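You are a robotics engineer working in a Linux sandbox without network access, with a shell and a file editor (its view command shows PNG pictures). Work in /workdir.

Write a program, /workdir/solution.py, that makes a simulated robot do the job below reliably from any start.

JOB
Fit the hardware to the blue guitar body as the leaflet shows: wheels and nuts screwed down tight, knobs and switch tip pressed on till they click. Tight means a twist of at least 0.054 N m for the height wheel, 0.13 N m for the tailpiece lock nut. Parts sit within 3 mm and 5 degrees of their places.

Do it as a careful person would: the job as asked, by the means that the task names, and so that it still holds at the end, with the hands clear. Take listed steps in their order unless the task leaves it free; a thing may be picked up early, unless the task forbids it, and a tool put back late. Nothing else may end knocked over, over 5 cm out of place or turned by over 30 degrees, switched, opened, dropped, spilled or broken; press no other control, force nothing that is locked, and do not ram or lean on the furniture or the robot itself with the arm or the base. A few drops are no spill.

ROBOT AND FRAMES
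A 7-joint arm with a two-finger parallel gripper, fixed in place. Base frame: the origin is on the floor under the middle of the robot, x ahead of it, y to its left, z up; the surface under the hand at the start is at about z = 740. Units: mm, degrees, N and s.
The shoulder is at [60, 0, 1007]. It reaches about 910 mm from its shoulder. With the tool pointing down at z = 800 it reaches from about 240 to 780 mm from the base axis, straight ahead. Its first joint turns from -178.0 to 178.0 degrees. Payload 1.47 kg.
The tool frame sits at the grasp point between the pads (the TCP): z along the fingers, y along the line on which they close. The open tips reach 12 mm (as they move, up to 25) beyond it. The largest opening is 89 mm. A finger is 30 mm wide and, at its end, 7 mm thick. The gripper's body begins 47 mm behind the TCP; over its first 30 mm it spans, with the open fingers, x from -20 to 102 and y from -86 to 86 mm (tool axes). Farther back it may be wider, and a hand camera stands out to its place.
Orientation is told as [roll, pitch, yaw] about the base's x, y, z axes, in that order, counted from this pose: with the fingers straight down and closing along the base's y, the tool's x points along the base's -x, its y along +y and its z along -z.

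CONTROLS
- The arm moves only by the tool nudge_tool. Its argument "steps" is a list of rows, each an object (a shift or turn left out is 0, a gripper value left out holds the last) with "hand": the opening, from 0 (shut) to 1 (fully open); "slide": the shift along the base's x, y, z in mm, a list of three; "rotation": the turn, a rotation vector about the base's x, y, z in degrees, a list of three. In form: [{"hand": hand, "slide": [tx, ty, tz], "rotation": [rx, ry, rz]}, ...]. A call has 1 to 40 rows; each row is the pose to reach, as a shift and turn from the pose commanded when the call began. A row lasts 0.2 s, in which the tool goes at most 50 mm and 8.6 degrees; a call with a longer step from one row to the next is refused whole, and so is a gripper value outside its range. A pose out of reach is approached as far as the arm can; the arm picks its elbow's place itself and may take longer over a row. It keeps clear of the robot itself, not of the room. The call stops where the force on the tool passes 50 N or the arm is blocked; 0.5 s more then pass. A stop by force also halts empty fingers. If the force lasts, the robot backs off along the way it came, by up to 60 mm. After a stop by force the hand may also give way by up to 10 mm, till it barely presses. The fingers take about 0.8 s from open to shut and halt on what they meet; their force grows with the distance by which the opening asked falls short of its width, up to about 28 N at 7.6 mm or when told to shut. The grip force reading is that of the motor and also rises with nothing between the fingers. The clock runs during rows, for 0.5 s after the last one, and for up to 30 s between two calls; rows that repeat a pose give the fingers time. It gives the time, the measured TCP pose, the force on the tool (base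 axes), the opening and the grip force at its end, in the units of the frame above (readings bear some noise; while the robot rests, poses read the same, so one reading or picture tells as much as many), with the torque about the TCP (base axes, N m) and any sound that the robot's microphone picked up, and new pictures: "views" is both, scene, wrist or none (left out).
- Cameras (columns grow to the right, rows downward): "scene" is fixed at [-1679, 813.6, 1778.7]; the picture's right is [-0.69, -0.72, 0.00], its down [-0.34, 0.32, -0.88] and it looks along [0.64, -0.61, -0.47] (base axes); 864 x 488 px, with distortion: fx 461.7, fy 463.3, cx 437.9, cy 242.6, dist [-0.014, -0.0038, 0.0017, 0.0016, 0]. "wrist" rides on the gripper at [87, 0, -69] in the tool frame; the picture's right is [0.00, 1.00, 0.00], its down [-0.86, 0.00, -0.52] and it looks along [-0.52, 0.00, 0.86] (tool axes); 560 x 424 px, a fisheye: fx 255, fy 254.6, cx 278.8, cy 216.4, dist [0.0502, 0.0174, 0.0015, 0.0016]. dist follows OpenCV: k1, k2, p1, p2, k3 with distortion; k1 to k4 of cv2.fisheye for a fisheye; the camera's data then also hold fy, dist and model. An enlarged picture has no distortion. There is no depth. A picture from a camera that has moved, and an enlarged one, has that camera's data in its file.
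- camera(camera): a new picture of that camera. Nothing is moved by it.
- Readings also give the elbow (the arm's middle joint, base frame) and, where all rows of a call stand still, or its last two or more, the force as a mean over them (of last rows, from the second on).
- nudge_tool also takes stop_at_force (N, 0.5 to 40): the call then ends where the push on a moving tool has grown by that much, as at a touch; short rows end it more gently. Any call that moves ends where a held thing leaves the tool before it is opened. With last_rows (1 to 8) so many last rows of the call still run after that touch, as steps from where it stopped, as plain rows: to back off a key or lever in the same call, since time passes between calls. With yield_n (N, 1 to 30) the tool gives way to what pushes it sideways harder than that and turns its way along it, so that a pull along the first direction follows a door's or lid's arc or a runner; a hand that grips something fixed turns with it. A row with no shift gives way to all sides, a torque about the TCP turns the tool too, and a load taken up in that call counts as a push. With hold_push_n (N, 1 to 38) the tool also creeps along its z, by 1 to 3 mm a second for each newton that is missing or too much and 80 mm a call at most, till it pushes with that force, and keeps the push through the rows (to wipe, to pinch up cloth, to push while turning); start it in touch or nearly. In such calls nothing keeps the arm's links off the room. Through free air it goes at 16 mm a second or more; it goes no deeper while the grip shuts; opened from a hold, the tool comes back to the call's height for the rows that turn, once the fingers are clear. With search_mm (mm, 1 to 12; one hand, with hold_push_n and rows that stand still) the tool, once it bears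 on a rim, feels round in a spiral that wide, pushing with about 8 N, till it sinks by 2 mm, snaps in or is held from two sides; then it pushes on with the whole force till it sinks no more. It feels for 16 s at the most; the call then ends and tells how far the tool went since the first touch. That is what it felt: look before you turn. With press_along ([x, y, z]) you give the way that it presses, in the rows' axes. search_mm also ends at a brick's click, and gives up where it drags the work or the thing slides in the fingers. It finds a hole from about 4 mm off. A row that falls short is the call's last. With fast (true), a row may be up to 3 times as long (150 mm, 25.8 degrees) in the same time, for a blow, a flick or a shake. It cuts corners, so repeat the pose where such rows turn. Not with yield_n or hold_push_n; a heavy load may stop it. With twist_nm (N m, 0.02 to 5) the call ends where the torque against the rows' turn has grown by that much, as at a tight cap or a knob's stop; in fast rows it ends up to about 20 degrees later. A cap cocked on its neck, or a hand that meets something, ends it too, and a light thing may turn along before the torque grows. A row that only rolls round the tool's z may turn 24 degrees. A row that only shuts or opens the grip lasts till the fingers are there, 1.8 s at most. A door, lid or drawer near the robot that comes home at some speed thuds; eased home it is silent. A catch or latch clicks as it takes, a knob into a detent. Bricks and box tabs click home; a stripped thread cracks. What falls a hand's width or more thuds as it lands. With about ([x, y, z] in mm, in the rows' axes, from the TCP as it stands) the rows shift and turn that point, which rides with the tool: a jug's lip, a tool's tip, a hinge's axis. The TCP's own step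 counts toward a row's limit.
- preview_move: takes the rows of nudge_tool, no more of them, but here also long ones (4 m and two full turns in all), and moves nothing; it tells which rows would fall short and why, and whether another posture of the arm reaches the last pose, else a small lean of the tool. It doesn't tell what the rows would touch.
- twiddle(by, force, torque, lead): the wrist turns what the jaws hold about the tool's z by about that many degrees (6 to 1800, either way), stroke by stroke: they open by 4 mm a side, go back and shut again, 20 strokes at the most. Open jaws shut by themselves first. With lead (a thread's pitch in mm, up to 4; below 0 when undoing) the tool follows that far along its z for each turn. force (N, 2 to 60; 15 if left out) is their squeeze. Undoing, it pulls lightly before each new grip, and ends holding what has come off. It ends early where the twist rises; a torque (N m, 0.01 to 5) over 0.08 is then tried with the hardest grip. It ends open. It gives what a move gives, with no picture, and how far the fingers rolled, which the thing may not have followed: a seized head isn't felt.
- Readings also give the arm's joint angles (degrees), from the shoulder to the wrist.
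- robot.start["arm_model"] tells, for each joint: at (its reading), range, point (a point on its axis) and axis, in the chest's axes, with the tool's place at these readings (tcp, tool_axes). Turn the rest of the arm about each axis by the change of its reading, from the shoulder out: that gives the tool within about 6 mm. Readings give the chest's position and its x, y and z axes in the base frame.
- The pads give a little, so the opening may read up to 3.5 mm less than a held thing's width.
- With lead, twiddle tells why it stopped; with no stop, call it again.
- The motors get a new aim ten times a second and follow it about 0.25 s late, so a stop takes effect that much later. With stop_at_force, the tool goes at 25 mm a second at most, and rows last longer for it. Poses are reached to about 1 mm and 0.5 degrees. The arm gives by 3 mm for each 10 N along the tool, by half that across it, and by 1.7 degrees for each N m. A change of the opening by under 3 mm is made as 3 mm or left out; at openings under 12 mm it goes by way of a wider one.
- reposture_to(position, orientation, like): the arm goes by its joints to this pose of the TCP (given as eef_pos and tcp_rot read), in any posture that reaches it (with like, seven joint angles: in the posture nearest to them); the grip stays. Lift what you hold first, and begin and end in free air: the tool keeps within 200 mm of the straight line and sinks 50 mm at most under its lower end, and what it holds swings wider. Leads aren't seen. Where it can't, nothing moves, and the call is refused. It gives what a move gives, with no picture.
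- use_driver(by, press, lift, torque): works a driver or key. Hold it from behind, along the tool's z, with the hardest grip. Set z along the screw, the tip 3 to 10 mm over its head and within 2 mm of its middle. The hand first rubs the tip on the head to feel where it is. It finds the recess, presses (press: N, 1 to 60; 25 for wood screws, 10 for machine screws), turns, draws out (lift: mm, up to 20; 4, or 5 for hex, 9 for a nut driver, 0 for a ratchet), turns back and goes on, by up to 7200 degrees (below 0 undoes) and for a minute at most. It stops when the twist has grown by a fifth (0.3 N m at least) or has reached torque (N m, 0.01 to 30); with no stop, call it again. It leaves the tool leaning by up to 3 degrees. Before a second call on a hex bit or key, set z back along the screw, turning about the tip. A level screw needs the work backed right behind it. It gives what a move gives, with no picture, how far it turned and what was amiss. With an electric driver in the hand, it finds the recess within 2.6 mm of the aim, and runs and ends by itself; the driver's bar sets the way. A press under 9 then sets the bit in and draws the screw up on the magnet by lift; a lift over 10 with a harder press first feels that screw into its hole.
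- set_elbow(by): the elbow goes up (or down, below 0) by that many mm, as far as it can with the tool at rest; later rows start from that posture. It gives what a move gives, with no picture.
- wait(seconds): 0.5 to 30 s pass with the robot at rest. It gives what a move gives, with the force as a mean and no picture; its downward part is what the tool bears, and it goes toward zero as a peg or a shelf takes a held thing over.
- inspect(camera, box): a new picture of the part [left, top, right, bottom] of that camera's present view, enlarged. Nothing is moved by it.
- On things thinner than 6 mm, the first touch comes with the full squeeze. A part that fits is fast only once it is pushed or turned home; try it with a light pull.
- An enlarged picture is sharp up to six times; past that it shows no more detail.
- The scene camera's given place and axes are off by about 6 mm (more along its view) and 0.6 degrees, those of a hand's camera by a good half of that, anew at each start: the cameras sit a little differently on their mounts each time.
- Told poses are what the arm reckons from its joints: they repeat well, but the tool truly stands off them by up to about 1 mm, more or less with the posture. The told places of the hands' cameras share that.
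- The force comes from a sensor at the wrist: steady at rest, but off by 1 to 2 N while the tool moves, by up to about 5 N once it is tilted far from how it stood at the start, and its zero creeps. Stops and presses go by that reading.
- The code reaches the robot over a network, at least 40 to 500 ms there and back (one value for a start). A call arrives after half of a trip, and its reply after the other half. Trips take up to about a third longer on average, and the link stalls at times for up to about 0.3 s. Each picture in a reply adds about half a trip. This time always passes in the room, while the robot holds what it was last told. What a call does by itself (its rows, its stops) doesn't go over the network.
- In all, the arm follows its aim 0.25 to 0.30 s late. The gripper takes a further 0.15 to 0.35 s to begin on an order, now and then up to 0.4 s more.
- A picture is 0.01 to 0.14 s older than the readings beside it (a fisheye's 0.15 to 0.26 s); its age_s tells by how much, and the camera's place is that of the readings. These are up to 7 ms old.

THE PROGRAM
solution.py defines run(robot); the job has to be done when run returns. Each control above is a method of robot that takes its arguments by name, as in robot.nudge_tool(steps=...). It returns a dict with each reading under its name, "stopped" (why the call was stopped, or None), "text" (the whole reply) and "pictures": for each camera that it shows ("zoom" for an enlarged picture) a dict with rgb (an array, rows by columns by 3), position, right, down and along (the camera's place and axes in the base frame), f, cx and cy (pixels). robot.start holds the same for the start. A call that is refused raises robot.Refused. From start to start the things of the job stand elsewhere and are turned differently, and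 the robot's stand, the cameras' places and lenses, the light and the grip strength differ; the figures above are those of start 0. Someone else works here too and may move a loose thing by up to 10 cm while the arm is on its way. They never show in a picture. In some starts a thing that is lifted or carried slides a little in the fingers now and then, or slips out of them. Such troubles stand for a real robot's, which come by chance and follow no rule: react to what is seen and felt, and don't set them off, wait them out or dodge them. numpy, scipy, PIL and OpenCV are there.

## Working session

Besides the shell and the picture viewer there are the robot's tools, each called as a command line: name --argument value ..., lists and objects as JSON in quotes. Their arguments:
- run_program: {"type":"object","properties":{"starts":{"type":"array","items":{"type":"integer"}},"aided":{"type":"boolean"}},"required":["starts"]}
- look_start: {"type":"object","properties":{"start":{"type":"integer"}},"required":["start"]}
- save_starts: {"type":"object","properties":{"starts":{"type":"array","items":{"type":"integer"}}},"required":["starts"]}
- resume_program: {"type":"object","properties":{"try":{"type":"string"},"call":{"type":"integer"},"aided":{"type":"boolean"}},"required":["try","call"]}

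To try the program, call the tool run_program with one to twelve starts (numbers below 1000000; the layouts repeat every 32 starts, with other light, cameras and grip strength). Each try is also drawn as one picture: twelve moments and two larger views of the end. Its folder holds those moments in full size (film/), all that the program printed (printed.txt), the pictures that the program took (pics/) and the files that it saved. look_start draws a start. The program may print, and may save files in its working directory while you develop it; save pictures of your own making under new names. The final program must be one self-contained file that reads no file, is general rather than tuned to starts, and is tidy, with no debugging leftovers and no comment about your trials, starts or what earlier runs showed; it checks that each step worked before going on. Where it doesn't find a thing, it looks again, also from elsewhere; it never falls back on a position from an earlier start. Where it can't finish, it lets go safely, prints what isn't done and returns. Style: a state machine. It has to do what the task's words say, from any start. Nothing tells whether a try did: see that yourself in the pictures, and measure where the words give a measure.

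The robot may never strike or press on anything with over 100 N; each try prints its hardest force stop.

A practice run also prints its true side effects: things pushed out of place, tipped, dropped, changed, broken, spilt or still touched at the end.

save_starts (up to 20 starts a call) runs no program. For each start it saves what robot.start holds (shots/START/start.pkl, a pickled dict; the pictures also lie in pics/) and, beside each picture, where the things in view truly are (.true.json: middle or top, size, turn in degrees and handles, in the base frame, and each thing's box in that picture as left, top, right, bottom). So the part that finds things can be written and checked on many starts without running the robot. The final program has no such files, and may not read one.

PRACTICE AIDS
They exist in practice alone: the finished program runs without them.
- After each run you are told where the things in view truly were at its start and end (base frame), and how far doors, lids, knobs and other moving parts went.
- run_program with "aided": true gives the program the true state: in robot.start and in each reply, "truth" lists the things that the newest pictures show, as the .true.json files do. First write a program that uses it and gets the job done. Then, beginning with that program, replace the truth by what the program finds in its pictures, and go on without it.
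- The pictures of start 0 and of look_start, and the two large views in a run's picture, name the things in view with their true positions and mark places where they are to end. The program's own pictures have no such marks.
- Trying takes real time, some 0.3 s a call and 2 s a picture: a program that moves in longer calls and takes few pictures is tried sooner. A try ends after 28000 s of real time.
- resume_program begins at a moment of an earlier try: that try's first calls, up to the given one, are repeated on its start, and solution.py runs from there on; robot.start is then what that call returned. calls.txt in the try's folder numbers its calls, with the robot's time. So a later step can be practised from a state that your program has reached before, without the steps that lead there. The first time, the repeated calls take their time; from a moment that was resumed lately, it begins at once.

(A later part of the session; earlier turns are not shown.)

```bash
cd /workdir; cat src/e_arm.py src/f_world.py src/g_eyes.py src/h_body.py
```

```text
# ---------------------------------------------------------------- the arm and its hand

FINGERS_DOWN = np.diag([-1.0, 1.0, -1.0])
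FULL_OPENING = 88.9
PAD_SETBACK = 1.5


def tip_reach(opening):
    """How far the finger tips stand beyond the TCP; they swing on links."""
    return math.sqrt(55.0 ** 2 - (opening / 2 - 9) ** 2) - 29.9


def hand_axes(yaw, lean=(0, 0, 0)):
    """Tool axes with the camera's side towards a bearing, then leaned by a rotation vector in degrees."""
    return spin(np.radians(lean)) @ turn(Z, yaw + 180) @ FINGERS_DOWN


def yaw_and_lean(R):
    lean = swing(-Z, R[:, 2])
    return bearing(lean.T @ R[:, 0]), turn_vector(lean)


def hand_boxes(opening):
    """The hand as boxes (low corner, high corner) in tool axes: each finger from its tip up, then the rest."""
    tip, y = tip_reach(opening), opening / 2
    finger = [((-15, y, tip - 40), (15, y + 2, tip - PAD_SETBACK)), ((-16, y + 2, tip - 42), (16, y + 7, tip)),
              ((-9, y + 7, tip - 36), (9, y + 14, tip - 10)), ((-18, y + 1, tip - 54), (18, y + 24, tip - 36)),
              ((-18, min(y + 1, 12), -77), (18, y + 41, tip - 50))]
    mirrored = [((low[0], -high[1], low[2]), (high[0], -low[1], high[2])) for low, high in finger]
    rest = [((-20, -48, -77), (102, 48, -47)), ((-40, -58, -150), (106, 58, -77)), ((-46, -46, -290), (46, 46, -150))]
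    return np.array(finger + mirrored + rest, float)


def behind_hand(points, eye, opening):
    """Which points (tool axes) the fingers or the palm hide from an eye."""
    boxes = np.vstack([hand_boxes(opening)[:10], [((-20, -48, -77), (20, 48, -47))]])
    rays = (points - eye)[..., None, :]
    rays = np.where(np.abs(rays) < 1e-9, 1e-9, rays)
    a, b = (boxes[:, 0] - eye) / rays, (boxes[:, 1] - eye) / rays
    enter, leave = np.minimum(a, b).max(-1), np.maximum(a, b).min(-1)
    return ((enter < leave) & (enter < 1) & (leave > 0)).any(-1)


def finger_edges(opening):
    """The sides of the finger ends as the hand's camera sees them, in tool axes."""
    tip, rows = tip_reach(opening), []
    for side in (1, -1):
        for x, y, low, high in ((15, 6.8, -10, -3), (-15, 0.2, -28, -4)):
            faces = (X, side * Y) if x > 0 else (-X, -side * Y)
            rows += [[x, side * (opening / 2 + y), tip + z, *Z, *faces[0], *faces[1], 0] for z in np.linspace(low, high, 15)]
    return Edges(rows)


def box_points(low, high, spacing):
    """Points on the faces of a box."""
    ticks = [np.linspace(a, b, int((b - a) / spacing) + 2) for a, b in zip(low, high)]
    grid = np.stack(np.meshgrid(*ticks), -1).reshape(-1, 3)
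    return grid[(np.isclose(grid, low) | np.isclose(grid, high)).any(1)]


@functools.lru_cache(maxsize=None)
def hand_points(opening):
    """Points on the finger ends, and points on the rest of the hand."""
    boxes = hand_boxes(opening)
    ends = [0, 1, 2, 5, 6, 7]
    return (np.vstack([box_points(*boxes[i], 3.5) for i in ends]),
            np.vstack([box_points(*box, 14) for i, box in enumerate(boxes) if i not in ends]))


class Trouble(Exception):
    """A step did not work as planned."""


class Arm:
    """Moves the tool, and knows which poses the joints allow."""

    def __init__(self, robot):
        self.robot = robot
        model = robot.start["arm_model"]
        chest = Pose(robot.start["chest position"], np.array(robot.start["chest axes"]).T)
        self.zero, self.limits = np.array(model["at"]), np.array(model["range"])
        self.points, self.axes = chest @ np.array(model["point"]), unit(np.array(model["axis"]) @ chest.R.T)
        self.shoulder = self.points[1]
        self.bias, self.clicks = np.zeros(3), 0
        self.note(robot.start, Pose())
        self.home = self.tool

    def note(self, reply, aim):
        """Takes in a reply. The tool lands within a millimetre of its aim; a larger gap means that the aim has moved."""
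        axes = Rotation.from_euler("xyz", reply["tcp_rot"], degrees=True).as_matrix() @ FINGERS_DOWN
        self.tool = Pose(reply["eef_pos"] - self.bias, axes)
        shift, twist = self.tool.p - aim.p, turn_vector(axes @ aim.R.T)
        shift *= np.where(np.abs(shift) > 1.1, 1, 0.2)
        twist *= 1 if np.abs(twist).max() > 0.7 else 0.2
        self.aim = Pose(aim.p + shift, spin(np.radians(twist)) @ aim.R)
        self.joints = np.array(reply["joint angles"])
        self.opening, self.squeeze = reply["gripper_width"], reply["finger_force"]
        self.force, self.torque = np.array(reply["contact_force"]), np.array(reply["wrist_torque"])
        self.stopped = reply["stopped"]
        self.clicks += any(line.startswith("heard") and ("snap" in line or "click" in line) for line in reply["text"].splitlines())

    def chain(self, joints):
        """The tool's pose, and the joints' points and axes, at given readings."""
        link, points, axes = Pose(), [], []
        for point, axis, change in zip(self.points, self.axes, np.radians(joints - self.zero)):
            points.append(link @ point)
            axes.append(link.R @ axis)
            R = spin(axis * change)
            link = link @ Pose(point - R @ point, R)
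        return link @ self.home, np.array(points), np.array(axes)

    def azimuth(self, point):
        return bearing(point - self.shoulder)

    def roll_of(self, pose):
        """About the last joint's reading for a pose."""
        return wrap(self.azimuth(pose.p - 247 * pose.axis) - yaw_and_lean(pose.R)[0])

    def posture(self, pose, margin=6.0):
        """Joint readings for a pose with the elbow up and room to spare, or None."""
        if np.linalg.norm(pose.p - 247 * pose.axis - self.shoulder) > 725:
            return None
        q = np.array([self.azimuth(pose.p - 247 * pose.axis), 0, 0, 105, 0, 75, self.roll_of(pose)], float)
        freedom = np.array([1, 1, 0.02, 1, 1, 1, 1])
        for _ in range(25):
            tool, points, axes = self.chain(q)
            error = np.r_[pose.p - tool.p, 200 * cv2.Rodrigues(pose.R @ tool.R.T)[0].ravel()]
            if np.linalg.norm(error) < 1:
                spare = np.minimum(q - self.limits[:, 0], self.limits[:, 1] - q).min()
                bent = np.linalg.norm(points[5] - self.shoulder) < 641
                return q if spare > margin and bent and q[5] > 12 else None
            J = np.vstack([np.cross(axes, tool.p - points).T, 200 * axes.T])
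            step = np.degrees(freedom * (J.T @ np.linalg.solve(J * freedom @ J.T + 50 * np.eye(6), error)))
            q += step * min(1, 25 / np.abs(step).max())
        return None

    def between(self, start, end, share):
        """A pose on the straight way between two, turning the way that the last joint allows."""
        (yaw0, lean0), (yaw1, lean1) = yaw_and_lean(start.R), yaw_and_lean(end.R)
        sweep = wrap(self.azimuth(end.p - 247 * end.axis) - self.azimuth(start.p - 247 * start.axis))
        twist = sweep - (self.roll_of(end) - self.roll_of(start))
        if abs(wrap(yaw1 - yaw0)) < 15:
            twist = wrap(yaw1 - yaw0)
        return Pose(start.p + share * (end.p - start.p), hand_axes(yaw0 + share * twist, lean0 + share * (lean1 - lean0)))

    def way(self, poses, stride=40.0):
        """Poses a row apart that lead from the tool through the given ones."""
        rows = [self.aim]
        for end in poses:
            start = rows[-1]
            fine = [self.between(start, end, share) for share in np.linspace(0, 1, 5)]
            turned = sum(np.linalg.norm(turn_vector(b.R @ a.R.T)) for a, b in zip(fine, fine[1:]))
            count = math.ceil(max(np.linalg.norm(end.p - start.p) / stride, turned / 7.5, 1))
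            rows += [self.between(start, end, (i + 1) / count) for i in range(count)]
        return rows[1:]

    def send(self, poses, opening=None, **options):
        """One call, with a row for each pose."""
        start = self.aim
        rows = [{"slide": (pose.p - start.p).tolist(), "rotation": turn_vector(pose.R @ start.R.T).tolist()} for pose in poses]
        if opening is not None:
            rows[0]["hand"] = float(np.clip(opening / FULL_OPENING, 0, 1))
        self.note(self.robot.nudge_tool(steps=rows, **options), poses[-1])

    def move(self, *poses, opening=None, stride=40.0):
        """Goes through poses in free air."""
        left = self.way(poses, stride)
        while left:
            count = 1
            while count < min(len(left), 39) and np.linalg.norm(turn_vector(left[count].R @ self.aim.R.T)) < 170:
                count += 1
            self.send(left[:count] + [left[count - 1]], opening)
            if self.stopped or np.linalg.norm(self.tool.p - left[count - 1].p) > 12:
                raise Trouble(f"the arm did not get where it was sent ({self.stopped})")
            left, opening = left[count:], None

    def raise_elbow(self):
        """Rolls of the tool make the elbow sink sideways; this brings it back up."""
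        upright = self.posture(self.tool, 0)
        if upright is not None and np.abs(self.joints - upright)[[2, 4]].max() > 20:
            self.note(self.robot.set_elbow(by=300), self.aim)

    def grip(self, opening):
        self.send([self.aim] * 3, opening)

    def feel(self, shift, force, stride=1.0, twist=0.0, about=None):
        """Moves by a shift till something pushes back; tells whether it did. twist: degrees about an upright through a point."""
        count = int(np.clip(math.ceil(np.linalg.norm(shift) / stride), 1, 40))
        shares = (np.arange(count) + 1) / count
        about = self.aim.p if about is None else about
        self.send([self.aim.turned(turn(Z, twist * s), about).shifted(shift * s) for s in shares], stop_at_force=force)
        return bool(self.stopped)

    def twiddle(self, **options):
        self.note(self.robot.twiddle(**options), self.aim)


# ---------------------------------------------------------------- what stands where

MAP_LOW, MAP_SIZE = np.array([-700.0, -400.0]), (1400, 1000)
LEAFLET_HALF, LEAFLET_RISE, LEAFLET_RUN, LEAFLET_DEPTH = 210.0, 265.0, 150.0, 195.0


class Part:
    """A part where it was last seen, or is thought to be; views: the close views that its pose rests on."""

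    def __init__(self, kind, pose, views=()):
        self.kind, self.pose, self.views, self.fitted = kind, pose, list(views), False

    def hides(self, points, eye):
        way = points[:, None] + unit(eye - points)[:, None] * np.arange(1, 70, 1.5)[:, None]
        return (self.kind.distance(self.pose.local(way)) < 0.7).any(1)

    @property
    def centre(self):
        return self.pose @ self.kind.middle


class Relief:
    """The height of everything, on a millimetre grid that lies along the work board."""

    def __init__(self, board, heights):
        self.board, self.heights, self.grown = board, heights, {}

    def cells(self, points):
        return self.board.local(points)[..., :2] - MAP_LOW

    def at(self, points, margin=0):
        if margin not in self.grown:
            disc = cv2.getStructuringElement(cv2.MORPH_ELLIPSE if margin < 5 else cv2.MORPH_RECT, (2 * margin + 1,) * 2)
            self.grown[margin] = cv2.dilate(self.heights, disc)
        cell = np.clip(np.rint(self.cells(points)).astype(int), 0, np.subtract(MAP_SIZE, 1))
        return self.grown[margin][cell[..., 1], cell[..., 0]]

    def clearance(self, points, margin=0):
        return (points[..., 2] - self.at(points, margin)).min(-1)

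    def fill(self, outline, height):
        cv2.fillPoly(self.heights, [np.rint(self.cells(outline) * 16).astype(np.int32)], float(height), shift=4)

    def add(self, solid, pose):
        """Raises the relief to a solid's upper side."""
        hull = pose @ solid.hull()
        planes = ConvexHull(np.column_stack([self.cells(hull), hull[:, 2]])).equations
        low = np.clip(np.floor(self.cells(hull).min(0)).astype(int), 0, MAP_SIZE)
        high = np.clip(np.ceil(self.cells(hull).max(0)).astype(int) + 1, 0, MAP_SIZE)
        patch = self.heights[low[1]:high[1], low[0]:high[0]]
        if patch.size:
            inside = np.zeros(patch.shape, np.uint8)
            cv2.fillConvexPoly(inside, cv2.convexHull(np.rint((self.cells(hull) - low) * 16).astype(np.int32)), 1, shift=4)
            roofs = np.unique(planes[planes[:, 2] > 0.15].round(4), axis=0)
            cells = np.dstack(np.meshgrid(np.arange(low[0], high[0]), np.arange(low[1], high[1])))
            top = (-(cells @ roofs[:, :2].T + roofs[:, 3]) / roofs[:, 2]).min(-1)
            np.maximum(patch, np.where(inside > 0, top, 0), out=patch, casting="unsafe")

    def hides(self, points, eye):
        """Which points have something between them and an eye."""
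        rays = unit(eye - points)
        way = points[:, None] + rays[:, None] * np.r_[2:20:1.5, 20:100:4][:, None]
        return (way[..., 2] < self.at(way) - 1.0).any(1)


def level(outline, z=0.0):
    return np.column_stack([outline, np.full(len(outline), z)])


def rectangle(half, at=(0, 0), z=0.0):
    return level(np.array([(1, 1), (-1, 1), (-1, -1), (1, -1)]) * half + at, z)


class World:
    """The body and the work board (top faces), the leaflet (front edge) and the parts, as last seen."""

    def __init__(self, body):
        self.body = body
        self.board = body @ Pose((1, 0, -BODY_HEIGHT))
        self.leaflet = None
        self.parts = []
        self.clutter = np.zeros((0, 3))

    @property
    def bench(self):
        return self.board.p[2] - BOARD_HEIGHT

    def move_body(self, body):
        for part in self.parts:
            if part.fitted:
                part.pose = body @ self.body.inverse() @ part.pose
        self.body = body

    def ground(self):
        """The relief of the broad surfaces alone."""
        return self.relief(self.parts, pins=False)

    def relief(self, without=(), pins=True):
        """Everything but the given parts, with or without the body's fittings and the board's stands."""
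        relief = Relief(self.board, np.full(MAP_SIZE[::-1], self.bench, np.float32))
        relief.fill(self.board @ rectangle(np.subtract(BOARD_HALF, 0.5)), self.board.p[2])
        relief.fill(self.body @ level(BODY_OUTLINE), self.body.p[2])
        for at in (NECK_CAVITY, BRIDGE_CAVITY):
            relief.fill(self.body @ rectangle(np.subtract(CAVITY_HALF, 0.5), at), self.body.p[2] - CAVITY_DEPTH)
        if self.leaflet is not None:
            for rise in np.arange(0, LEAFLET_RISE + 1, 5.0):
                front = max(rise - 5, 0) * LEAFLET_RUN / LEAFLET_RISE
                half = (LEAFLET_HALF + 3, (LEAFLET_DEPTH - front) / 2)
                relief.fill(self.leaflet @ rectangle(half, (0, front + half[1])), self.bench + rise)
        fixtures = [(self.body, at, solids) for at, solids in FITTINGS] + [(self.board, at, solids) for at, _, solids in STANDS]
        for frame, at, solids in fixtures if pins else ():
            for solid in solids:
                relief.add(solid, frame @ Pose((*at, 0)))
        for part in self.parts:
            if part not in without:
                for solid in part.kind.solids:
                    relief.add(solid, part.pose)
        return relief


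def behind(*things):
    """Tells which points a view does not show, as the hand or one of the things (reliefs, parts) is in the way."""
    def hidden(points, view):
        return np.any([view.behind_hand(points), *(thing.hides(points, view.camera.p) for thing in things)], 0)
    return hidden


def hand_clearance(relief, tool, opening, margin=1):
    """How far the finger ends stay above things, and the rest of the hand (with more room round it)."""
    ends, rest = hand_points(round(opening))
    return min(relief.clearance(tool @ ends, margin), relief.clearance(tool @ rest, 8) - 4)


# ---------------------------------------------------------------- looking


class Eyes:
    """The hand's camera: where to put it, and its pictures."""

    def __init__(self, robot, arm):
        self.robot, self.arm = robot, arm
        picture = robot.start["pictures"]["wrist"]
        self.lens = {key: picture[key] for key in ("f", "fy", "cx", "cy", "dist")}
        self.size = np.array(picture["rgb"].shape[1::-1])
        self.seat = arm.tool.inverse() @ Pose(picture["position"], np.array([picture[k] for k in ("right", "down", "along")]).T)
        self.mount = Pose()
        self.grip_offset = np.zeros(3)

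    def fisheye(self, local):
        """Pixels in the plain picture of points in the camera's axes."""
        off = np.hypot(local[..., 0], local[..., 1])[..., None] + 1e-9
        theta = np.arctan2(off, local[..., 2:])
        bent = theta * (1 + sum(k * theta ** (2 * i + 2) for i, k in enumerate(self.lens["dist"])))
        return local[..., :2] / off * bent * [self.lens["f"], self.lens["fy"]] + [self.lens["cx"], self.lens["cy"]]

    def in_sight(self, tool, points, opening):
        """The share of points that the camera sees past the hand."""
        local = tool.local(points)
        pixels = self.fisheye(self.seat.local(local))
        inside = (pixels > 12).all(1) & (pixels < self.size - 12).all(1) & (np.linalg.norm(pixels - self.size / 2, axis=1) < 230)
        return (inside & ~behind_hand(local, self.seat.p, opening)).mean()

    def stance(self, relief, eye, points, opening=FULL_OPENING):
        """A tool pose with the camera at eye and the points in sight, or None."""
        outward = np.cross(heading(self.arm.azimuth(eye)), Z)
        now = self.arm.roll_of(self.arm.tool)
        choices = []
        for lean in (0, 15, 30, 45):
            for roll in [now, *range(-150, 151, 15)]:
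                R = hand_axes(self.arm.azimuth(eye) - roll, outward * lean)
                tool = Pose(eye - R @ self.seat.p, R)
                seen = self.in_sight(tool, points, opening)
                choices.append((abs(roll - now) + 0.3 * abs(roll) + 5 * lean + 1500 * (1 - seen), seen, tool))
        for _, seen, tool in sorted(choices, key=lambda choice: choice[0]):
            near = np.linalg.norm((tool.p - self.arm.shoulder)[:2]) < 195
            if seen > 0.6 and not near and hand_clearance(relief, tool, opening, 8) > 12 and self.arm.posture(tool, 12) is not None:
                return tool
        return None

    def shoot(self, points):
        """An enlarged picture round some points, from where the hand is."""
        pixels = self.fisheye((self.arm.tool @ self.seat @ self.mount).local(points))
        middle, half = (pixels.max(0) + pixels.min(0)) / 2, max(np.ptp(pixels, axis=0).max() / 2, 40)
        low = np.clip(middle - half, 0, self.size - 40)
        box = np.r_[low, np.clip(middle + half, low + 40, self.size)]
        picture = self.robot.inspect(camera="wrist", box=[int(b) for b in box])["pictures"]["zoom"]
        return View(picture, self.seat, self.mount, self.arm.opening)


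def ball(centre, radius):
    return centre + radius * np.vstack([np.eye(3), -np.eye(3), [np.zeros(3)]])


def travel(arm, relief, goal, opening=None, load=None, room=14.0):
    """Goes up, across and down to a pose, no higher than the way needs. load: points of a held thing, in tool axes."""
    widths = {round(arm.opening), round(arm.opening if opening is None else opening)}

    def lack(pose):
        clear = min(hand_clearance(relief, pose, width, 8) for width in widths)
        if load is not None:
            clear = min(clear, relief.clearance(pose @ load, 8))
        return max(room - clear, 0)

    count = int(np.linalg.norm(goal.p - arm.tool.p) / 12 + abs(arm.roll_of(goal) - arm.roll_of(arm.tool)) / 8) + 2
    way = [arm.between(arm.aim, goal, i / count) for i in range(count + 1)]
    for pose in way[1:-1]:
        out = (pose.p - arm.shoulder) * [1, 1, 0]
        pose.p += unit(out) * max(215 - np.linalg.norm(out), 0)
    lifts = np.array([lack(pose) for pose in way])
    heights = np.array([pose.p[2] for pose in way]) + lifts
    heights = np.minimum(np.maximum.accumulate(heights), np.maximum.accumulate(heights[::-1])[::-1])
    heights = np.maximum.reduce([heights, np.r_[heights[0], heights[:-1]], np.r_[heights[1:], heights[-1]]])
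    way = [Pose([*pose.p[:2], z], pose.R) for pose, z in zip(way, heights)]
    if opening is not None and lifts[0] > 0:
        arm.move(way[0])
    arm.move(*way[:-1:3], way[-1], goal, opening=opening)
    arm.raise_elbow()


# ---------------------------------------------------------------- finding the body and truing the camera

ROUGH_BENCH = 740.0


def rough_body(rgb, project):
    """The body's pose to a few millimetres from its blue, and how well it matched (1 at best)."""
    step, low, z = 5.0, np.array([-500.0, -1000.0]), ROUGH_BENCH + BOARD_HEIGHT + BODY_HEIGHT
    cells = np.dstack(np.meshgrid(np.arange(320), np.arange(400)))
    colour = sample(rgb.astype(np.float32), project(np.dstack([cells * step + low, np.full(cells.shape[:2], z)])))
    blue = (colour[..., 2] - colour[..., 0]) / (colour[..., 2] + colour[..., 0] + 20) > 0.15
    unknown = (colour.max(-1) < 45) | (colour.min(-1) > 190)
    evidence = np.where(blue, 1, np.where(unknown, 0, -1)).astype(np.float32)
    best = (-1.0, None)
    for yaw in range(0, 360, 3):
        inside = np.zeros((105, 105), np.uint8)
        outline = level(BODY_OUTLINE) @ turn(Z, yaw).T
        cv2.fillPoly(inside, [np.rint((outline[:, :2] / step + 52) * 16).astype(np.int32)], 1, shift=4)
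        template = 2.0 * inside - cv2.dilate(inside, np.ones((9, 9), np.uint8))
        _, score, _, at = cv2.minMaxLoc(cv2.matchTemplate(evidence, template.astype(np.float32), cv2.TM_CCORR))
        if score / np.abs(template).sum() > best[0]:
            best = (score / np.abs(template).sum(), Pose([*(np.add(at, 52) * step + low), z], turn(Z, yaw)))
    return best[1], best[0]


def calibrate(body, views):
    """Fits the body's pose, at the height it has, and the camera's error on its mount together."""
    edges, mount = EXACT_EDGES, Pose()
    maps = [EdgeMap(view, 2, round(6 * view.scale(body.p))) for view in views]
    stiffness = 8 / np.r_[20, 20, 0.001, np.radians([0.05, 0.05, 5]), [4] * 3, np.radians([0.5] * 3)] ** 2
    for reach in (14, 14, 7, 7, 4, 4, 2, 2, 1, 1, 0.6, 0.6, 0.6):
        off = np.r_[np.zeros(3), np.cross(body.axis, Z), -mount.p, -np.radians(turn_vector(mount.R))]
        H, g = np.diag(stiffness), stiffness * off
        for view, edge_map in zip(views, maps):
            shift = edge_map.best_shift(edges, body) if reach > 2 else np.zeros(2)
            points, normal, gap, found, weight, scale = match_edges(edges, body, view, min(reach, 2), behind(), shift)
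            J = np.hstack(edge_equations(points, normal, view, body.p))
            w = trust(gap, found, weight, min(reach, 2), scale) / (1 + (np.linalg.norm(shift) / scale / reach * 2) ** 2) ** 2
            H += J.T @ (J * w[:, None])
            g += J.T @ (w * (gap + normal @ shift))
        step = np.linalg.solve(H, g)
        body = Pose(body.p + step[:3], spin(step[3:6]) @ body.R)
        mount = mount @ Pose(step[6:9], spin(step[9:]))
        for view in views:
            view.camera = view.told @ mount
    return body, mount


def patch(frame, u, v, z=0.0):
    """A grid of points over ranges of a frame's x and y."""
    return frame @ level(np.dstack(np.meshgrid(np.linspace(*u, 5), np.linspace(*v, 5))).reshape(-1, 2), z)


def leaflet_edge(world, view):
    """The middle of the leaflet's front edge on the bench, from where its white paper begins; or None."""
    u, v = np.arange(-400, 560, 2.0), np.arange(178, 330, 1.0)
    grid = world.board @ np.dstack([*np.meshgrid(u, v), np.full((len(v), len(u)), -BOARD_HEIGHT)])
    colour = sample(view.rgb, view.project(grid)).astype(float)
    bench = np.median(colour[:20][colour[:20].max(-1) > 0], 0)
    paper = (colour.min(-1) > 1.3 * bench.min()) & (np.ptp(colour / bench.mean(), axis=-1) < 0.25 * colour.mean(-1) / bench.mean())
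    paper = cv2.morphologyEx(paper.astype(np.uint8), cv2.MORPH_OPEN, np.ones((3, 21), np.uint8))
    columns = np.flatnonzero(paper.any(0))
    front = np.column_stack([u[columns], v[paper.argmax(0)[columns]]])
    best = np.zeros(len(front), bool)
    for a, b in zip(front[::4], front[50::4]):
        on_line = np.abs(np.cross(level(front - a), unit(level([b - a])))[:, 2]) < 2.5
        best = on_line if on_line.sum() > best.sum() and abs(bearing(b - a)) < 20 else best
    if best.sum() < 100:
        return None
    slope, offset = np.polyfit(*front[best].T, 1)
    middle = (front[best, 0].min() + front[best, 0].max()) / 2
    return world.board @ Pose((middle, slope * middle + offset, -BOARD_HEIGHT), turn(Z, bearing((1, slope))))
```

```bash
cd /workdir; cat src/i_find.py src/j_scout.py src/k_plan.py
```

```text
# ---------------------------------------------------------------- telling the parts

GRID = 2.0
SMALL = 20.0


def unexplained(world, view, middle, half, on_body):
    """The places round a point of the board's frame where a view shows edges that nothing known accounts for."""
    relief = world.relief()
    u, v = (np.arange(m - half, m + half, GRID) for m in middle)
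    local = level(np.dstack(np.meshgrid(u, v)).reshape(-1, 2))
    points = world.board @ local
    ground = world.ground().at(points)
    points[:, 2] = ground + 3
    uv = view.project(points)
    limit = np.maximum(ground if on_body else 0, world.board.p[2]) + 1
    free = view.shows(uv) & (relief.at(points, 2) < limit)
    along, back = world.leaflet.local(points)[:, :2].T
    free &= (np.abs(along) > LEAFLET_HALF + 10) | (back < -6)
    free[free] = ~behind(relief)(points[free], view)
    free = cv2.erode(free.reshape(len(v), len(u)).astype(np.uint8), np.ones((5, 5), np.uint8), borderValue=1)
    strength = sample(EdgeMap(view, 2, 0, [(BOARD_EDGES, world.board)]).maps.max(0), uv / 2)
    marks = free * ((strength > 0.25) & (local[:, 1] > BENCH_FRONT + 1)).reshape(free.shape)
    return points[cv2.morphologyEx(marks, cv2.MORPH_OPEN, np.ones((3, 3), np.uint8), borderValue=0).ravel() > 0]


def likeliest_cluster(points):
    """Of the groups of points that hang together, the middle and radius of the one most like a part; or None."""
    if len(points) == 0:
        return None
    cells = np.rint((points[:, :2] - points[:, :2].min(0)) / GRID).astype(int)
    image = np.zeros(cells.max(0) + 1, np.uint8)
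    image[tuple(cells.T)] = 1
    count, labels = cv2.connectedComponents(cv2.dilate(image, np.ones((3, 3), np.uint8)))
    best = (0, None)
    for label in range(1, count):
        group = points[labels[tuple(cells.T)] == label]
        middle, radius = cv2.minEnclosingCircle(group[:, :2].astype(np.float32))
        rank = min(len(group), 2 * radius ** 2) * (1 if radius < 62 else 0.001)
        if radius >= 62:
            middle, radius = group[plan_distance(group[:, :2], middle).argmax(), :2], 50
        if len(group) > 10 and rank > best[0]:
            best = (rank, (np.array([*middle, np.median(group[:, 2])]), radius))
    return best[1]


def resting_axes(kind, slopes):
    """The ways a part may lie; one that is not round lies on a face, level or on one of the slopes (rotations)."""
    if kind.round:
        return [turn(heading(a), tilt) for tilt in np.arange(9) * 22.5
                for a in np.linspace(0, 360, 1 + int(23 * math.sin(math.radians(tilt))), endpoint=False)]
    sweeps = ((0, 180), (90, 180)) if kind in REVERSIBLE else ((0, 180), (90, 360), (180, 180))
    return [slope @ turn(Z, yaw) @ turn(Y, roll)
            for slope in slopes for roll, sweep in sweeps for yaw in np.arange(0, sweep, 200 / kind.half[1])]


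def slopes_near(world, spot, radius):
    """Level, and the tilts of a thing that leans on an edge of the board or on what stands on the body."""
    local = world.board.local(spot)
    if local[2] > BOARD_HEIGHT:
        return [np.eye(3)] + [turn(heading(a), 16) for a in range(0, 360, 60)]
    downhill = [world.board.R[:, k] * np.sign(local[k]) for k in (0, 1) if abs(abs(local[k]) - BOARD_HALF[k]) < radius]
    return [np.eye(3)] + [turn(np.cross(Z, way), tilt) for way in downhill for tilt in (12, 24, 36)]


def looks_yellow(kind, pose, views):
    colours = []
    for view in views:
        points, centre = projected_edges(kind.edges, pose, view)[0], pose @ kind.middle
        uv = view.project(centre + 0.85 * (points - centre))
        colours.append(sample(view.rgb, uv[view.shows(uv)]).astype(float))
    red, _, blue = np.vstack([*colours, np.zeros((1, 3))]).T
    return np.percentile((red - blue) / (red + blue + 20), 70) > 0.23


def match(kind, pose, views, hidden):
    """The share of a part's edges that views show, and the length of edge that this rests on."""
    share, count = agreement(kind.edges, pose, views, hidden, 0.25 + kind.radius / 200)
    return share, count * kind.pitch / len(views)


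def settle(world, kind, pose, views, hidden):
    """A part at a pose that fits the views: the right way up if either will do, and level if it nearly is."""
    outward = unit((pose.p - world.board.p) * [1, 1, 0])
    if kind in REVERSIBLE and pose.axis @ (Z + 0.4 * outward) < 0:
        pose = pose.turned(turn(pose.R[:, 1], 180), pose @ kind.middle)
    if angle(pose.axis, Z) < 5:
        pose = pose.turned(swing(pose.axis, Z), pose @ kind.middle)
        pose = fit_pose(kind.edges, pose, views, (0.7, 0.5, 0.5), (2, 2, 2, 0.01, 0.01, 2), hidden)
    return Part(kind, pose, views)


def refine(kind, pose, views, hidden):
    reaches = [min(reach, max(kind.radius / 6, 2)) for reach in (4, 4, 3, 3, 2, 2, 1.2, 1.2, 0.7, 0.5, 0.5)]
    return fit_pose(kind.edges, pose, views, reaches, (4, 4, 4, 15, 15, 15), hidden)


def recognise(world, views, spot, reach, shapes):
    """The part, of one of the shapes, that views show within reach of a spot; or None."""
    ground, hidden = world.ground(), behind(world.relief(pins=False))
    levels = np.r_[ground.at(ball(spot, 14)), world.relief().at(spot)]
    spot = np.array([*spot[:2], (levels.min() + levels.max()) / 2])
    across, up = np.linspace(-reach, reach, 41), np.linspace(-1, 1, 15) * (np.ptp(levels) / 2 + 1.5)
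    offsets = np.stack(np.meshgrid(across, across, up), -1).reshape(-1, 3)
    maps, lookups = [], []
    for view in views:
        cells = np.rint((view.project(spot + offsets) - view.project(spot)) / 4).astype(int)
        maps.append(EdgeMap(view, 4, np.abs(cells).max(), [(BOARD_EDGES, world.board)]))
        lookups.append((cells + maps[-1].span) @ [1, 2 * maps[-1].span + 1])
    best = (0, None, None)
    for kinds in shapes:
        kind, guesses, tried = kinds[0], [], []
        for R in resting_axes(kind, slopes_near(world, spot, kind.radius)):
            pose = Pose(spot - R @ kind.middle - Z * ((kind.hull - kind.middle) @ R[2]).min(), R)
            scores = sum(m.scores(kind.edges, pose).ravel()[lookup] for m, lookup in zip(maps, lookups))
            guesses.append((scores.max(), pose.shifted(offsets[scores.argmax()])))
        for _, pose in sorted(guesses, key=lambda guess: -guess[0])[:60]:
            if sum(angle(pose.axis, axis) < 50 for axis in tried) > 3:
                continue
            tried.append(pose.axis)
            pose = refine(kind, pose, views, hidden)
            share, length = match(kind, pose, views, hidden)
            merit = (share - 0.3) * length * (0.7 if kind is BRIDGE and pose.axis[2] < -0.5 else 1)
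            taken = any(part.kind.distance(part.pose.local(pose @ kind.middle)) < 0 for part in world.parts)
            if merit > best[0] and share > 0.45 and not taken and ground.clearance(pose @ kind.hull) > -3.5:
                named = [k for k in kinds if k.yellow == looks_yellow(kind, pose, views)]
                best = (merit, named[0], pose) if named else best
    merit, kind, pose = best
    return settle(world, kind, pose, views, hidden) if kind and merit > 1.2 * kind.radius else None


def follow(edges, pose, view, search, slack, hidden):
    """Fits a shape to one view, first looking for it up to search mm aside. Gives its pose and the share of edges met."""
    scale = view.scale(pose.p)
    shift = EdgeMap(view, 3, math.ceil(search * scale / 3)).best_shift(edges, pose, hidden)
    guess = pose.shifted(view.on_level(view.project(pose.p) + shift, pose.p[2]) - pose.p)
    fits = [fit_pose(edges, start, [view], (1.5, 1.2, 0.8, 0.5, 0.5), slack, hidden) for start in (pose, guess)]
    shares = [agreement(edges, fit, [view], hidden, 0.35)[0] for fit in fits]
    better = int(shares[1] > 1.15 * shares[0])
    return fits[better], shares[better]


ZONE_HALF = 125.0
NEAR_ZONES = [(180, -105), (390, -105), (390, 105), (180, 105), (-190, 105), (-400, 105), (-400, -105), (-190, -105)]
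FAR_ZONES = [(0, -105), (0, 105), (580, -105), (580, 105), (-590, 105), (-590, -105)]


class Scout:
    """Finds out where everything is."""

    def __init__(self, robot, arm, eyes):
        self.robot, self.arm, self.eyes = robot, arm, eyes
        self.world = None

    def look(self, eye, points, relief=None):
        """A view of some points from eye, or None if the camera cannot get there."""
        relief = relief or self.world.relief()
        tool = self.eyes.stance(relief, eye, points, self.arm.opening)
        if tool is None:
            return None
        travel(self.arm, relief, tool)
        return self.eyes.shoot(points)

    def find_body(self):
        arm, eyes = self.arm, self.eyes
        picture = self.robot.start["pictures"]["wrist"]
        for azimuth in (0, 50, -50, 100, -100, None):
            camera = arm.tool @ eyes.seat
            body, match = rough_body(picture["rgb"], lambda points: eyes.fisheye(camera.local(points)))
            if match > 0.4:
                break
            if azimuth is None:
                raise Trouble("the guitar body is not in sight")
            arm.move(Pose([*arm.tool.p[:2], ROUGH_BENCH + 350], arm.tool.R))
            arm.move(Pose(heading(azimuth) * 400 + Z * (ROUGH_BENCH + 350), hand_axes(azimuth)))
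            picture = self.robot.camera(camera="wrist")["pictures"]["wrist"]
        arm.move(Pose([*arm.tool.p[:2], max(arm.tool.p[2], ROUGH_BENCH + 330)], arm.tool.R), opening=FULL_OPENING)
        self.world = World(body)
        view = self.look(body @ (0, 30, 360), patch(body, (-230, 250), (-170, 170)))
        if view is None:
            raise Trouble("the guitar body is out of reach")
        body, match = rough_body(view.rgb, view.project)
        body = fit_pose(OUTLINE_EDGES, body, [view], (10, 10, 6, 6, 3, 3), (20, 20, 1, 0.05, 0.05, 5), behind())
        self.world = World(body)
        self.world.leaflet = self.find_leaflet()

    def true_camera(self):
        """Feels the height of the body, then fits the camera's mount to views of the body from all round."""
        arm, eyes, world = self.arm, self.eyes, self.world
        relief, spot = world.relief(), world.body @ (-35, -55, 0)
        above = Pose(spot + Z * (tip_reach(20) + 12), hand_axes(arm.azimuth(spot)))
        travel(arm, relief, above, opening=20)
        fingers = eyes.shoot(arm.tool @ ball(Z * 12, 24))
        if not arm.feel(-Z * 24, 2.0, 0.6):
            raise Trouble("the body's top was not felt")
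        body = Pose([*world.body.p[:2], arm.tool.p[2] - tip_reach(arm.opening)], world.body.R)
        arm.move(above)
        views, tools = [], []
        stations = [((-50, 25), (-125, 65), (-45, 95)), ((100, -40), (45, 165), (-140, 50))]
        for (at, *ranges), way in zip(stations, (1, -1)):
            for roll, height in ((-150, 110), (-90, 70), (-30, 110), (30, 70), (90, 110), (150, 70))[::way]:
                spot = body @ (*at, height)
                travel(arm, relief, Pose(spot, hand_axes(arm.azimuth(spot) - roll)), opening=FULL_OPENING)
                tools.append(arm.tool)
                views.append(eyes.shoot(patch(body, *ranges, 10)))
        seats = [tool.inverse() @ view.told for tool, view in zip(tools, views)]
        eyes.seat = Pose(np.mean([seat.p for seat in seats], 0), Rotation.from_matrix([seat.R for seat in seats]).mean().as_matrix())
        arm.bias = np.mean([tool.p - (view.told @ eyes.seat.inverse()).p for tool, view in zip(tools, views)], 0)
        arm.aim = arm.aim.shifted(-arm.bias)
        body, eyes.mount = calibrate(body, views)
        match = agreement(EXACT_EDGES, body, views, behind())[0]
        if match < 0.45:
            raise Trouble("the body's fittings are not where its outline puts them")
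        fingers.camera, fingers.tool = fingers.told @ eyes.mount, fingers.told @ eyes.seat.inverse()
        seen = fit_pose(finger_edges(fingers.opening), fingers.tool, [fingers], (1.5, 1, 0.5, 0.5), (1, 1, 0.01, 0.01, 0.01, 0.01))
        eyes.grip_offset = fingers.tool.local(seen.p) * Y
        self.world = World(body)
        self.world.leaflet = world.leaflet
        self.world.leaflet = self.find_leaflet()

    def find_leaflet(self):
        world = self.world
        for u in (90, 0, 180):
            view = self.look(world.body @ (u, 80, 360), patch(world.board, (u - 290, u + 290), (170, 280), -BOARD_HEIGHT))
            leaflet = view and leaflet_edge(world, view)
            if leaflet:
                return leaflet
        return world.board @ Pose((90, BOARD_HALF[1] + 25, -BOARD_HEIGHT))

    def follow_body(self):
        """Looks at the body again, as it may have been moved."""
        world = self.world
        view = self.look(world.body @ (0, 20, 330), patch(world.body, (-300, 300), (-220, 220)))
        if view is None:
            raise Trouble("the guitar body is out of reach")
        rough, share = rough_body(view.rgb, view.project)
        moved = share > 0.4 and plan_distance(rough @ (200, 0, 0), world.body @ (200, 0, 0)) + plan_distance(rough.p, world.body.p) > 20
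        body = Pose([*rough.p[:2], world.body.p[2]], rough.R) if moved else world.body
        slack = (20, 20, 0.01, 0.01, 0.01, 5)
        world.move_body(fit_pose(OUTLINE_EDGES, body, [view], (12, 12, 8, 6, 4, 3, 2), slack, behind()))
        views = [self.look(world.body @ (u, v, 220), patch(world.body, (u - 70, u + 70), (v - 70, v + 70))) for u, v in ((-60, 25), (105, -45))]
        hidden = behind(world.relief(pins=False))
        world.move_body(fit_pose(EXACT_EDGES, world.body, [v for v in views if v], (3, 3, 2, 2, 1, 1, 0.6), slack, hidden))

    def views_round(self, centre, radius, without=()):
        """Close views of a place from three sides, steeper where something is in the way."""
        relief, views = self.world.relief(), []
        others, first = self.world.relief(without, pins=False), yaw_and_lean(self.arm.tool.R)[0]
        rim = np.array([centre + heading(a) * 8 for a in range(0, 360, 45)])
        for side in (0, 120, 240):
            for aside, up in ((75, 185), (50, 195), (25, 200), (0, 215), (-40, 240)):
                eye = centre + heading(first + side) * aside + Z * up
                view = (aside <= 0 or others.hides(rim, eye).mean() < 0.4) and self.look(eye, ball(centre, radius), relief)
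                if view:
                    views.append(view)
                    break
        return views

    def examine(self, spot, size):
        """The part at a spot where something of about a size (radius) lies, or None."""
        small = size < SMALL
        views = self.views_round(spot + Z * (3 if small else 7), 32 if small else 75)
        shapes = [kinds for kinds in SHAPES if (kinds[0].radius < SMALL or not small)]
        part = recognise(self.world, views, spot, 12 if small else 32, shapes) if len(views) > 1 else None
        if part and not small and part.kind.radius < SMALL:
            return self.examine(part.centre - Z * 3, part.kind.radius)
        return part

    def locate(self, part):
        """Looks closely at a part that is thought to lie at its pose. Gives it as it is seen, or None."""
        world, kind = self.world, part.kind
        views = self.views_round(part.centre, kind.radius + 20, [part])
        world.parts.remove(part)
        if len(views) < 2:
            return None
        hidden = behind(world.relief(pins=False))
        pose = refine(kind, part.pose, views, hidden)
        if match(kind, pose, views, hidden)[0] > 0.6 and angle(pose.axis, Z) < 5 and kind.yellow == looks_yellow(kind, pose, views):
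            found = settle(world, kind, pose, views, hidden)
        else:
            found = recognise(world, views, part.centre, 20, [[kind]])
        if found:
            world.parts.append(found)
        return found

    def search(self, zones, on_body, enough):
        """Looks over zones (middles in the board's frame), then examines what shows there till enough() holds."""
        world, marks, views = self.world, [np.zeros((0, 3))], []
        for u, v in zones:
            points = patch(world.board, (u - ZONE_HALF, u + ZONE_HALF), (max(v - ZONE_HALF, BENCH_FRONT - 20), v + ZONE_HALF))
            for nearer in (1, 0.8, 0.6):
                view = self.look(world.board @ (u * nearer, v * nearer, 300), points)
                if view:
                    views.append(((u, v), view))
                    break
        hidden = behind(world.relief())
        world.board = fit_pose(BOARD_EDGES, world.board, [view for _, view in views], (3, 2, 1), (1, 1, 0.01, 0.001, 0.001, 0.1), hidden)
        marks = np.vstack(marks + [unexplained(world, view, middle, ZONE_HALF, on_body) for middle, view in views])
        world.clutter = marks
        for _ in range(30):
            cluster = likeliest_cluster(marks)
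            if cluster is None or enough():
                break
            spot, size = cluster
            part = self.examine(spot, size)
            if part:
                world.parts.append(part)
                outline = cv2.convexHull((part.pose @ part.kind.hull)[:, :2].astype(np.float32))
                marks = marks[[cv2.pointPolygonTest(outline, (x, y), True) < -0.6 * part.kind.height - 4 for x, y, _ in marks]]
                world.clutter = marks
            else:
                marks = marks[plan_distance(marks, spot) > size + 1]
        return enough()


# ---------------------------------------------------------------- choosing grasps and places

STANDOFF = 32.0
TWIST = 50.0
OFFSETS = np.array([(x, 0, -depth) for x in (-12, -9, -5, 0, 5, 9, 12) for depth in (4, 5, 6.5, 8, 11, 14)], float)


class Grasp(NamedTuple):
    """The tool's pose, the opening on the way in, the part's width, and its pose in the shut jaws."""
    tool: Pose
    opening: float
    width: float
    held: Pose


def pinches(part):
    """Ways to close the jaws on a part: their line, the part's line that comes to lie on it, the width, and a cost."""
    kind, pose = part.kind, part.pose
    if kind.round:
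        level_line = unit(np.cross(Z, pose.axis) + 1e-6 * X)
        lines = [turn(pose.axis, a) @ level_line for a in range(0, 360, 15)]
        return [(line, line, 2 * kind.half[0], 60 * abs(line[2])) for line in lines if abs(line[2]) < 0.55]
    ways = []
    for line, width in zip([*pose.R.T, *-pose.R.T], [*2 * kind.half, kind.height] * 2):
        if width < 72 and abs(line[2]) < 0.65:
            ways.append((line, line, width, 30 * abs(line[2]) + 0.1 * width))
            skewed = [turn(Z, skew) @ unit(line * [1, 1, 0]) for skew in (0, 20, -20, 40, -40) if width < 20]
            ways += [(jaws, line, width, 12 + 1.2 * angle(jaws, line)) for jaws in skewed]
    return ways


def ways_down(kind, axes, width):
    """For a part with the given axes in the tool: the directions in the tool that could point down to set it down.

    Each comes with its cost, which is least if the part then falls the way it is wanted, and with how far
    the hand reaches below the part if that is held at the middle of the finger tips.
    """
    boxes = hand_boxes(width + 6) - Z * tip_reach(width)
    foot = -axes[:, 2]
    leans = np.unique(np.minimum(np.arange(0, 73, 6), angle(Z, foot)))
    downs = np.array([turn(np.cross(Z, foot) + 1e-6 * Y, lean) @ Z for lean in leans])
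    lowest = np.maximum(downs[:, None] * boxes[:, 0], downs[:, None] * boxes[:, 1]).sum(2)
    lowest[:, 10:] += 10
    overhang = lowest.max(1) + 0.8 - ((kind.hull - Z * kind.waist) @ axes.T @ downs.T).max(0)
    x, y, z = (downs @ axes).T
    tilt = np.degrees(np.arctan2(np.hypot(x, y) if kind.round else np.abs(x), -z))
    tipping = math.degrees(math.atan2(kind.half[0], kind.middle[2])) - (0 if kind.round else 4)
    on_side = 100 + 0.8 * np.abs(tilt - 85) + 100 * (tilt > 168 - tipping)
    cost = on_side if kind is SWITCH_TIP else np.where(tilt < tipping - (12 if kind.round else 3), tilt ** 2 / 60, on_side)
    cost += 0.2 * leans + (0 if kind.round else 300 * (np.abs(y) > 0.5))
    return downs, cost, overhang


class Planner:
    """Chooses how to take a part, and how to hold it at its place or to set it down."""

    def __init__(self, arm, eyes, world):
        self.arm, self.eyes, self.world = arm, eyes, world

    def room_for(self, relief, tool, opening, standoff=STANDOFF):
        """Whether hand and wrist are clear at a pose and on the way in along the fingers, and the joints allow it."""
        way = [tool.shifted(-tool.axis * back) for back in np.linspace(0, standoff, 5)]
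        if any(hand_clearance(relief, pose, opening) < 0.5 for pose in way):
            return False
        joints = self.arm.posture(tool, 15)
        if joints is None or abs(self.arm.roll_of(tool)) > 155 or self.arm.posture(way[-1].shifted(Z * 40), 8) is None:
            return False
        points = self.arm.chain(joints)[1]
        links = np.vstack([np.linspace(points[3], points[5], 6), points[6:]])
        return relief.clearance(links, 60) > 62 and plan_distance(tool.p, self.arm.shoulder) > 200

    def grasp(self, part, relief, axes, line, width, offset):
        """The grasp with the part's waist at an offset from the middle of the finger tips, if there is room for it."""
        waist = part.pose @ (Z * part.kind.waist)
        tool = Pose(waist - axes @ (offset + self.eyes.grip_offset + Z * tip_reach(width)), axes)
        x, y, z = (tool.local(part.pose @ part.kind.edges.point) - self.eyes.grip_offset).T
        needed = 2 * np.abs(y[(np.abs(x) < 19) & (z < tip_reach(width) + 3)]).max(initial=width / 2)
        for spare in (9, 5):
            if needed + spare < FULL_OPENING and self.room_for(relief, tool, needed + spare) and hand_clearance(relief, tool, width) > 0.5:
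                return Grasp(tool, needed + spare, width, tool.inverse() @ part.pose.turned(swing(line, axes[:, 1]), waist))
        return None

    def approaches(self, part, shunned):
        """Tool axes for each way of taking a part, with the part's line and width and a cost. shunned: axes that failed."""
        for jaws, line, width, cost in pinches(part):
            for pitch in range(-70, 71, 5 if part.kind is SWITCH_TIP else 10):
                fingers = turn(jaws, pitch) @ unit(jaws * jaws[2] - Z)
                axes = np.column_stack([np.cross(jaws, fingers), jaws, fingers])
                probe = Pose(part.centre - 20 * fingers, axes)
                if np.linalg.norm(probe.p - 247 * fingers - self.arm.shoulder) < 735:
                    failed = sum(np.linalg.norm(turn_vector(axes @ R.T)) < 25 for R in shunned)
                    yield axes, line, width, cost + 0.3 * abs(pitch) + 0.06 * abs(self.arm.roll_of(probe)) + 40 * failed

    def direct_grasp(self, part, step, shunned):
        """A grasp with which the part can go straight to its place, or None."""
        kind, relief, choices = part.kind, self.world.relief([part]), []
        for axes, line, width, cost in self.approaches(part, shunned):
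            lean = angle(axes[:, 2], -part.pose.axis)
            if lean < 0.5 and part.pose.axis[2] > 0.999 and angle(line, axes[:, 1]) < 0.5:
                choices += [(cost + 30 * up, axes, line, width, Z * (kind.tips + up - kind.waist)) for up in (0, 0.7, 1.5, 2.9)]
            elif lean < 38 and kind is SWITCH_TIP:
                choices += [(cost + 0.5 * lean + grip_cost(offset), axes, line, width, offset) for offset in OFFSETS]
        for _, *choice in sorted(choices, key=lambda choice: choice[0])[:600]:
            grasp = self.grasp(part, relief, *choice)
            if grasp and self.hold_at(step, grasp, relief):
                return grasp
        return None

    def hold_at(self, step, grasp, relief):
        """The part's pose at its place, turned so that the hand has room there; or None."""
        choices = []
        for yaw in range(0, 360, 15 if step.kind.round else 180):
            goal = self.world.body @ Pose((*step.at, step.caught - (4 if step.kind is SWITCH_TIP else 0)), turn(Z, yaw))
            tool = goal @ grasp.held.inverse()
            choices.append((abs(self.arm.roll_of(tool)) + 0.3 * np.linalg.norm(turn_vector(tool.R @ grasp.tool.R.T)), goal, tool))
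        for _, goal, tool in sorted(choices, key=lambda choice: choice[0]):
            sweep = (-TWIST / 2, 0, TWIST / 2) if step.kind.round else (0,)
            if all(self.room_for(relief, tool.turned(turn(Z, a), goal.p), grasp.width + 1, 0) for a in sweep):
                return goal
        return None

    def staging_grasp(self, part, shunned):
        """A grasp with which the part can be set down nearer to upright and within easy reach, or None."""
        relief, choices = self.world.relief([part]), []
        for axes, line, width, cost in self.approaches(part, shunned):
            downs, down_cost, overhang = ways_down(part.kind, axes.T @ swing(line, axes[:, 1]) @ part.pose.R, width)
            total = (down_cost[:, None] + drop_cost(overhang[:, None] - downs @ OFFSETS.T)).min(0)
            choices += [(cost + more + grip_cost(offset), axes, line, width, offset) for more, offset in zip(total, OFFSETS)]
        for _, *choice in sorted(choices, key=lambda choice: choice[0])[:6000]:
            grasp = self.grasp(part, relief, *choice)
            if grasp and self.staging_pose(part.kind, grasp, relief):
                return grasp
        return None

    def staging_pose(self, kind, grasp, relief):
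        """The tool's pose in which to let a held part go over a free place of the board, or None."""
        waist = grasp.held @ (Z * kind.waist)
        downs, cost, overhang = ways_down(kind, grasp.held.R, grasp.width)
        drop = overhang - downs @ (waist - Z * tip_reach(grasp.width))
        for i in np.argsort(cost + drop_cost(drop))[:3]:
            height = self.world.board.p[2] + max(drop[i], 0) + ((grasp.held @ kind.hull - waist) @ downs[i]).max()
            for spot in self.free_spots(relief, kind, grasp.tool.p):
                choices = []
                for yaw in range(0, 360, 20):
                    R = turn(Z, yaw) @ swing(downs[i], -Z)
                    tool = Pose(np.array([*spot[:2], height]) - R @ waist, R)
                    outward = heading(self.arm.azimuth(spot))
                    mouth = angle(-(tool @ grasp.held).axis, outward) if kind is SWITCH_TIP else 0
                    choices.append((abs(self.arm.roll_of(tool)) + 3 * mouth, tool))
                for _, tool in sorted(choices, key=lambda choice: choice[0]):
                    if self.room_for(relief, tool, grasp.width + 6):
                        return tool
        return None

    def free_spots(self, relief, kind, near):
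        """A few roomy places on the board within easy reach, the best first."""
        board = self.world.board
        u, v = np.arange(-450, 451, 5.0), np.arange(-175, 176, 5.0)
        points = board @ level(np.dstack(np.meshgrid(u, v)).reshape(-1, 2))
        free = (np.abs(relief.at(points, 3) - board.p[2]) < 0.5).reshape(len(v), len(u))
        free[[0, -1]] = free[:, [0, -1]] = False
        cells = np.rint((board.local(self.world.clutter)[:, :2] - [u[0], v[0]]) / 5).astype(int)
        free[np.clip(cells[:, 1], 0, len(v) - 1), np.clip(cells[:, 0], 0, len(u) - 1)] = False
        room = 5 * cv2.distanceTransform(free.astype(np.uint8), cv2.DIST_L2, 5).ravel() - kind.radius
        reach = plan_distance(points, self.arm.shoulder)
        by_body = relief.at(points, 60) > self.world.body.p[2] - 1
        cost = 0.03 * plan_distance(points, near) - np.minimum(room, 45) + 0.2 * np.maximum(np.abs(reach - 480) - 100, 0) + 15 * by_body
        cost[(room < 3) | (reach < 290) | (reach > 680)] = np.inf
        spots = []
        while len(spots) < 5 and np.isfinite(cost.min()):
            spots.append(points[cost.argmin()])
            cost[plan_distance(points, spots[-1]) < 50] = np.inf
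        return spots


def grip_cost(offset):
    """Holding a part near an edge of the pads is less sure."""
    return 30 / (-offset[2] - 2.5) + 25 / (16 - abs(offset[0]))


def drop_cost(drop):
    return 2.5 * np.maximum(drop, 0) + 0.3 * np.maximum(drop, 0) ** 2
```

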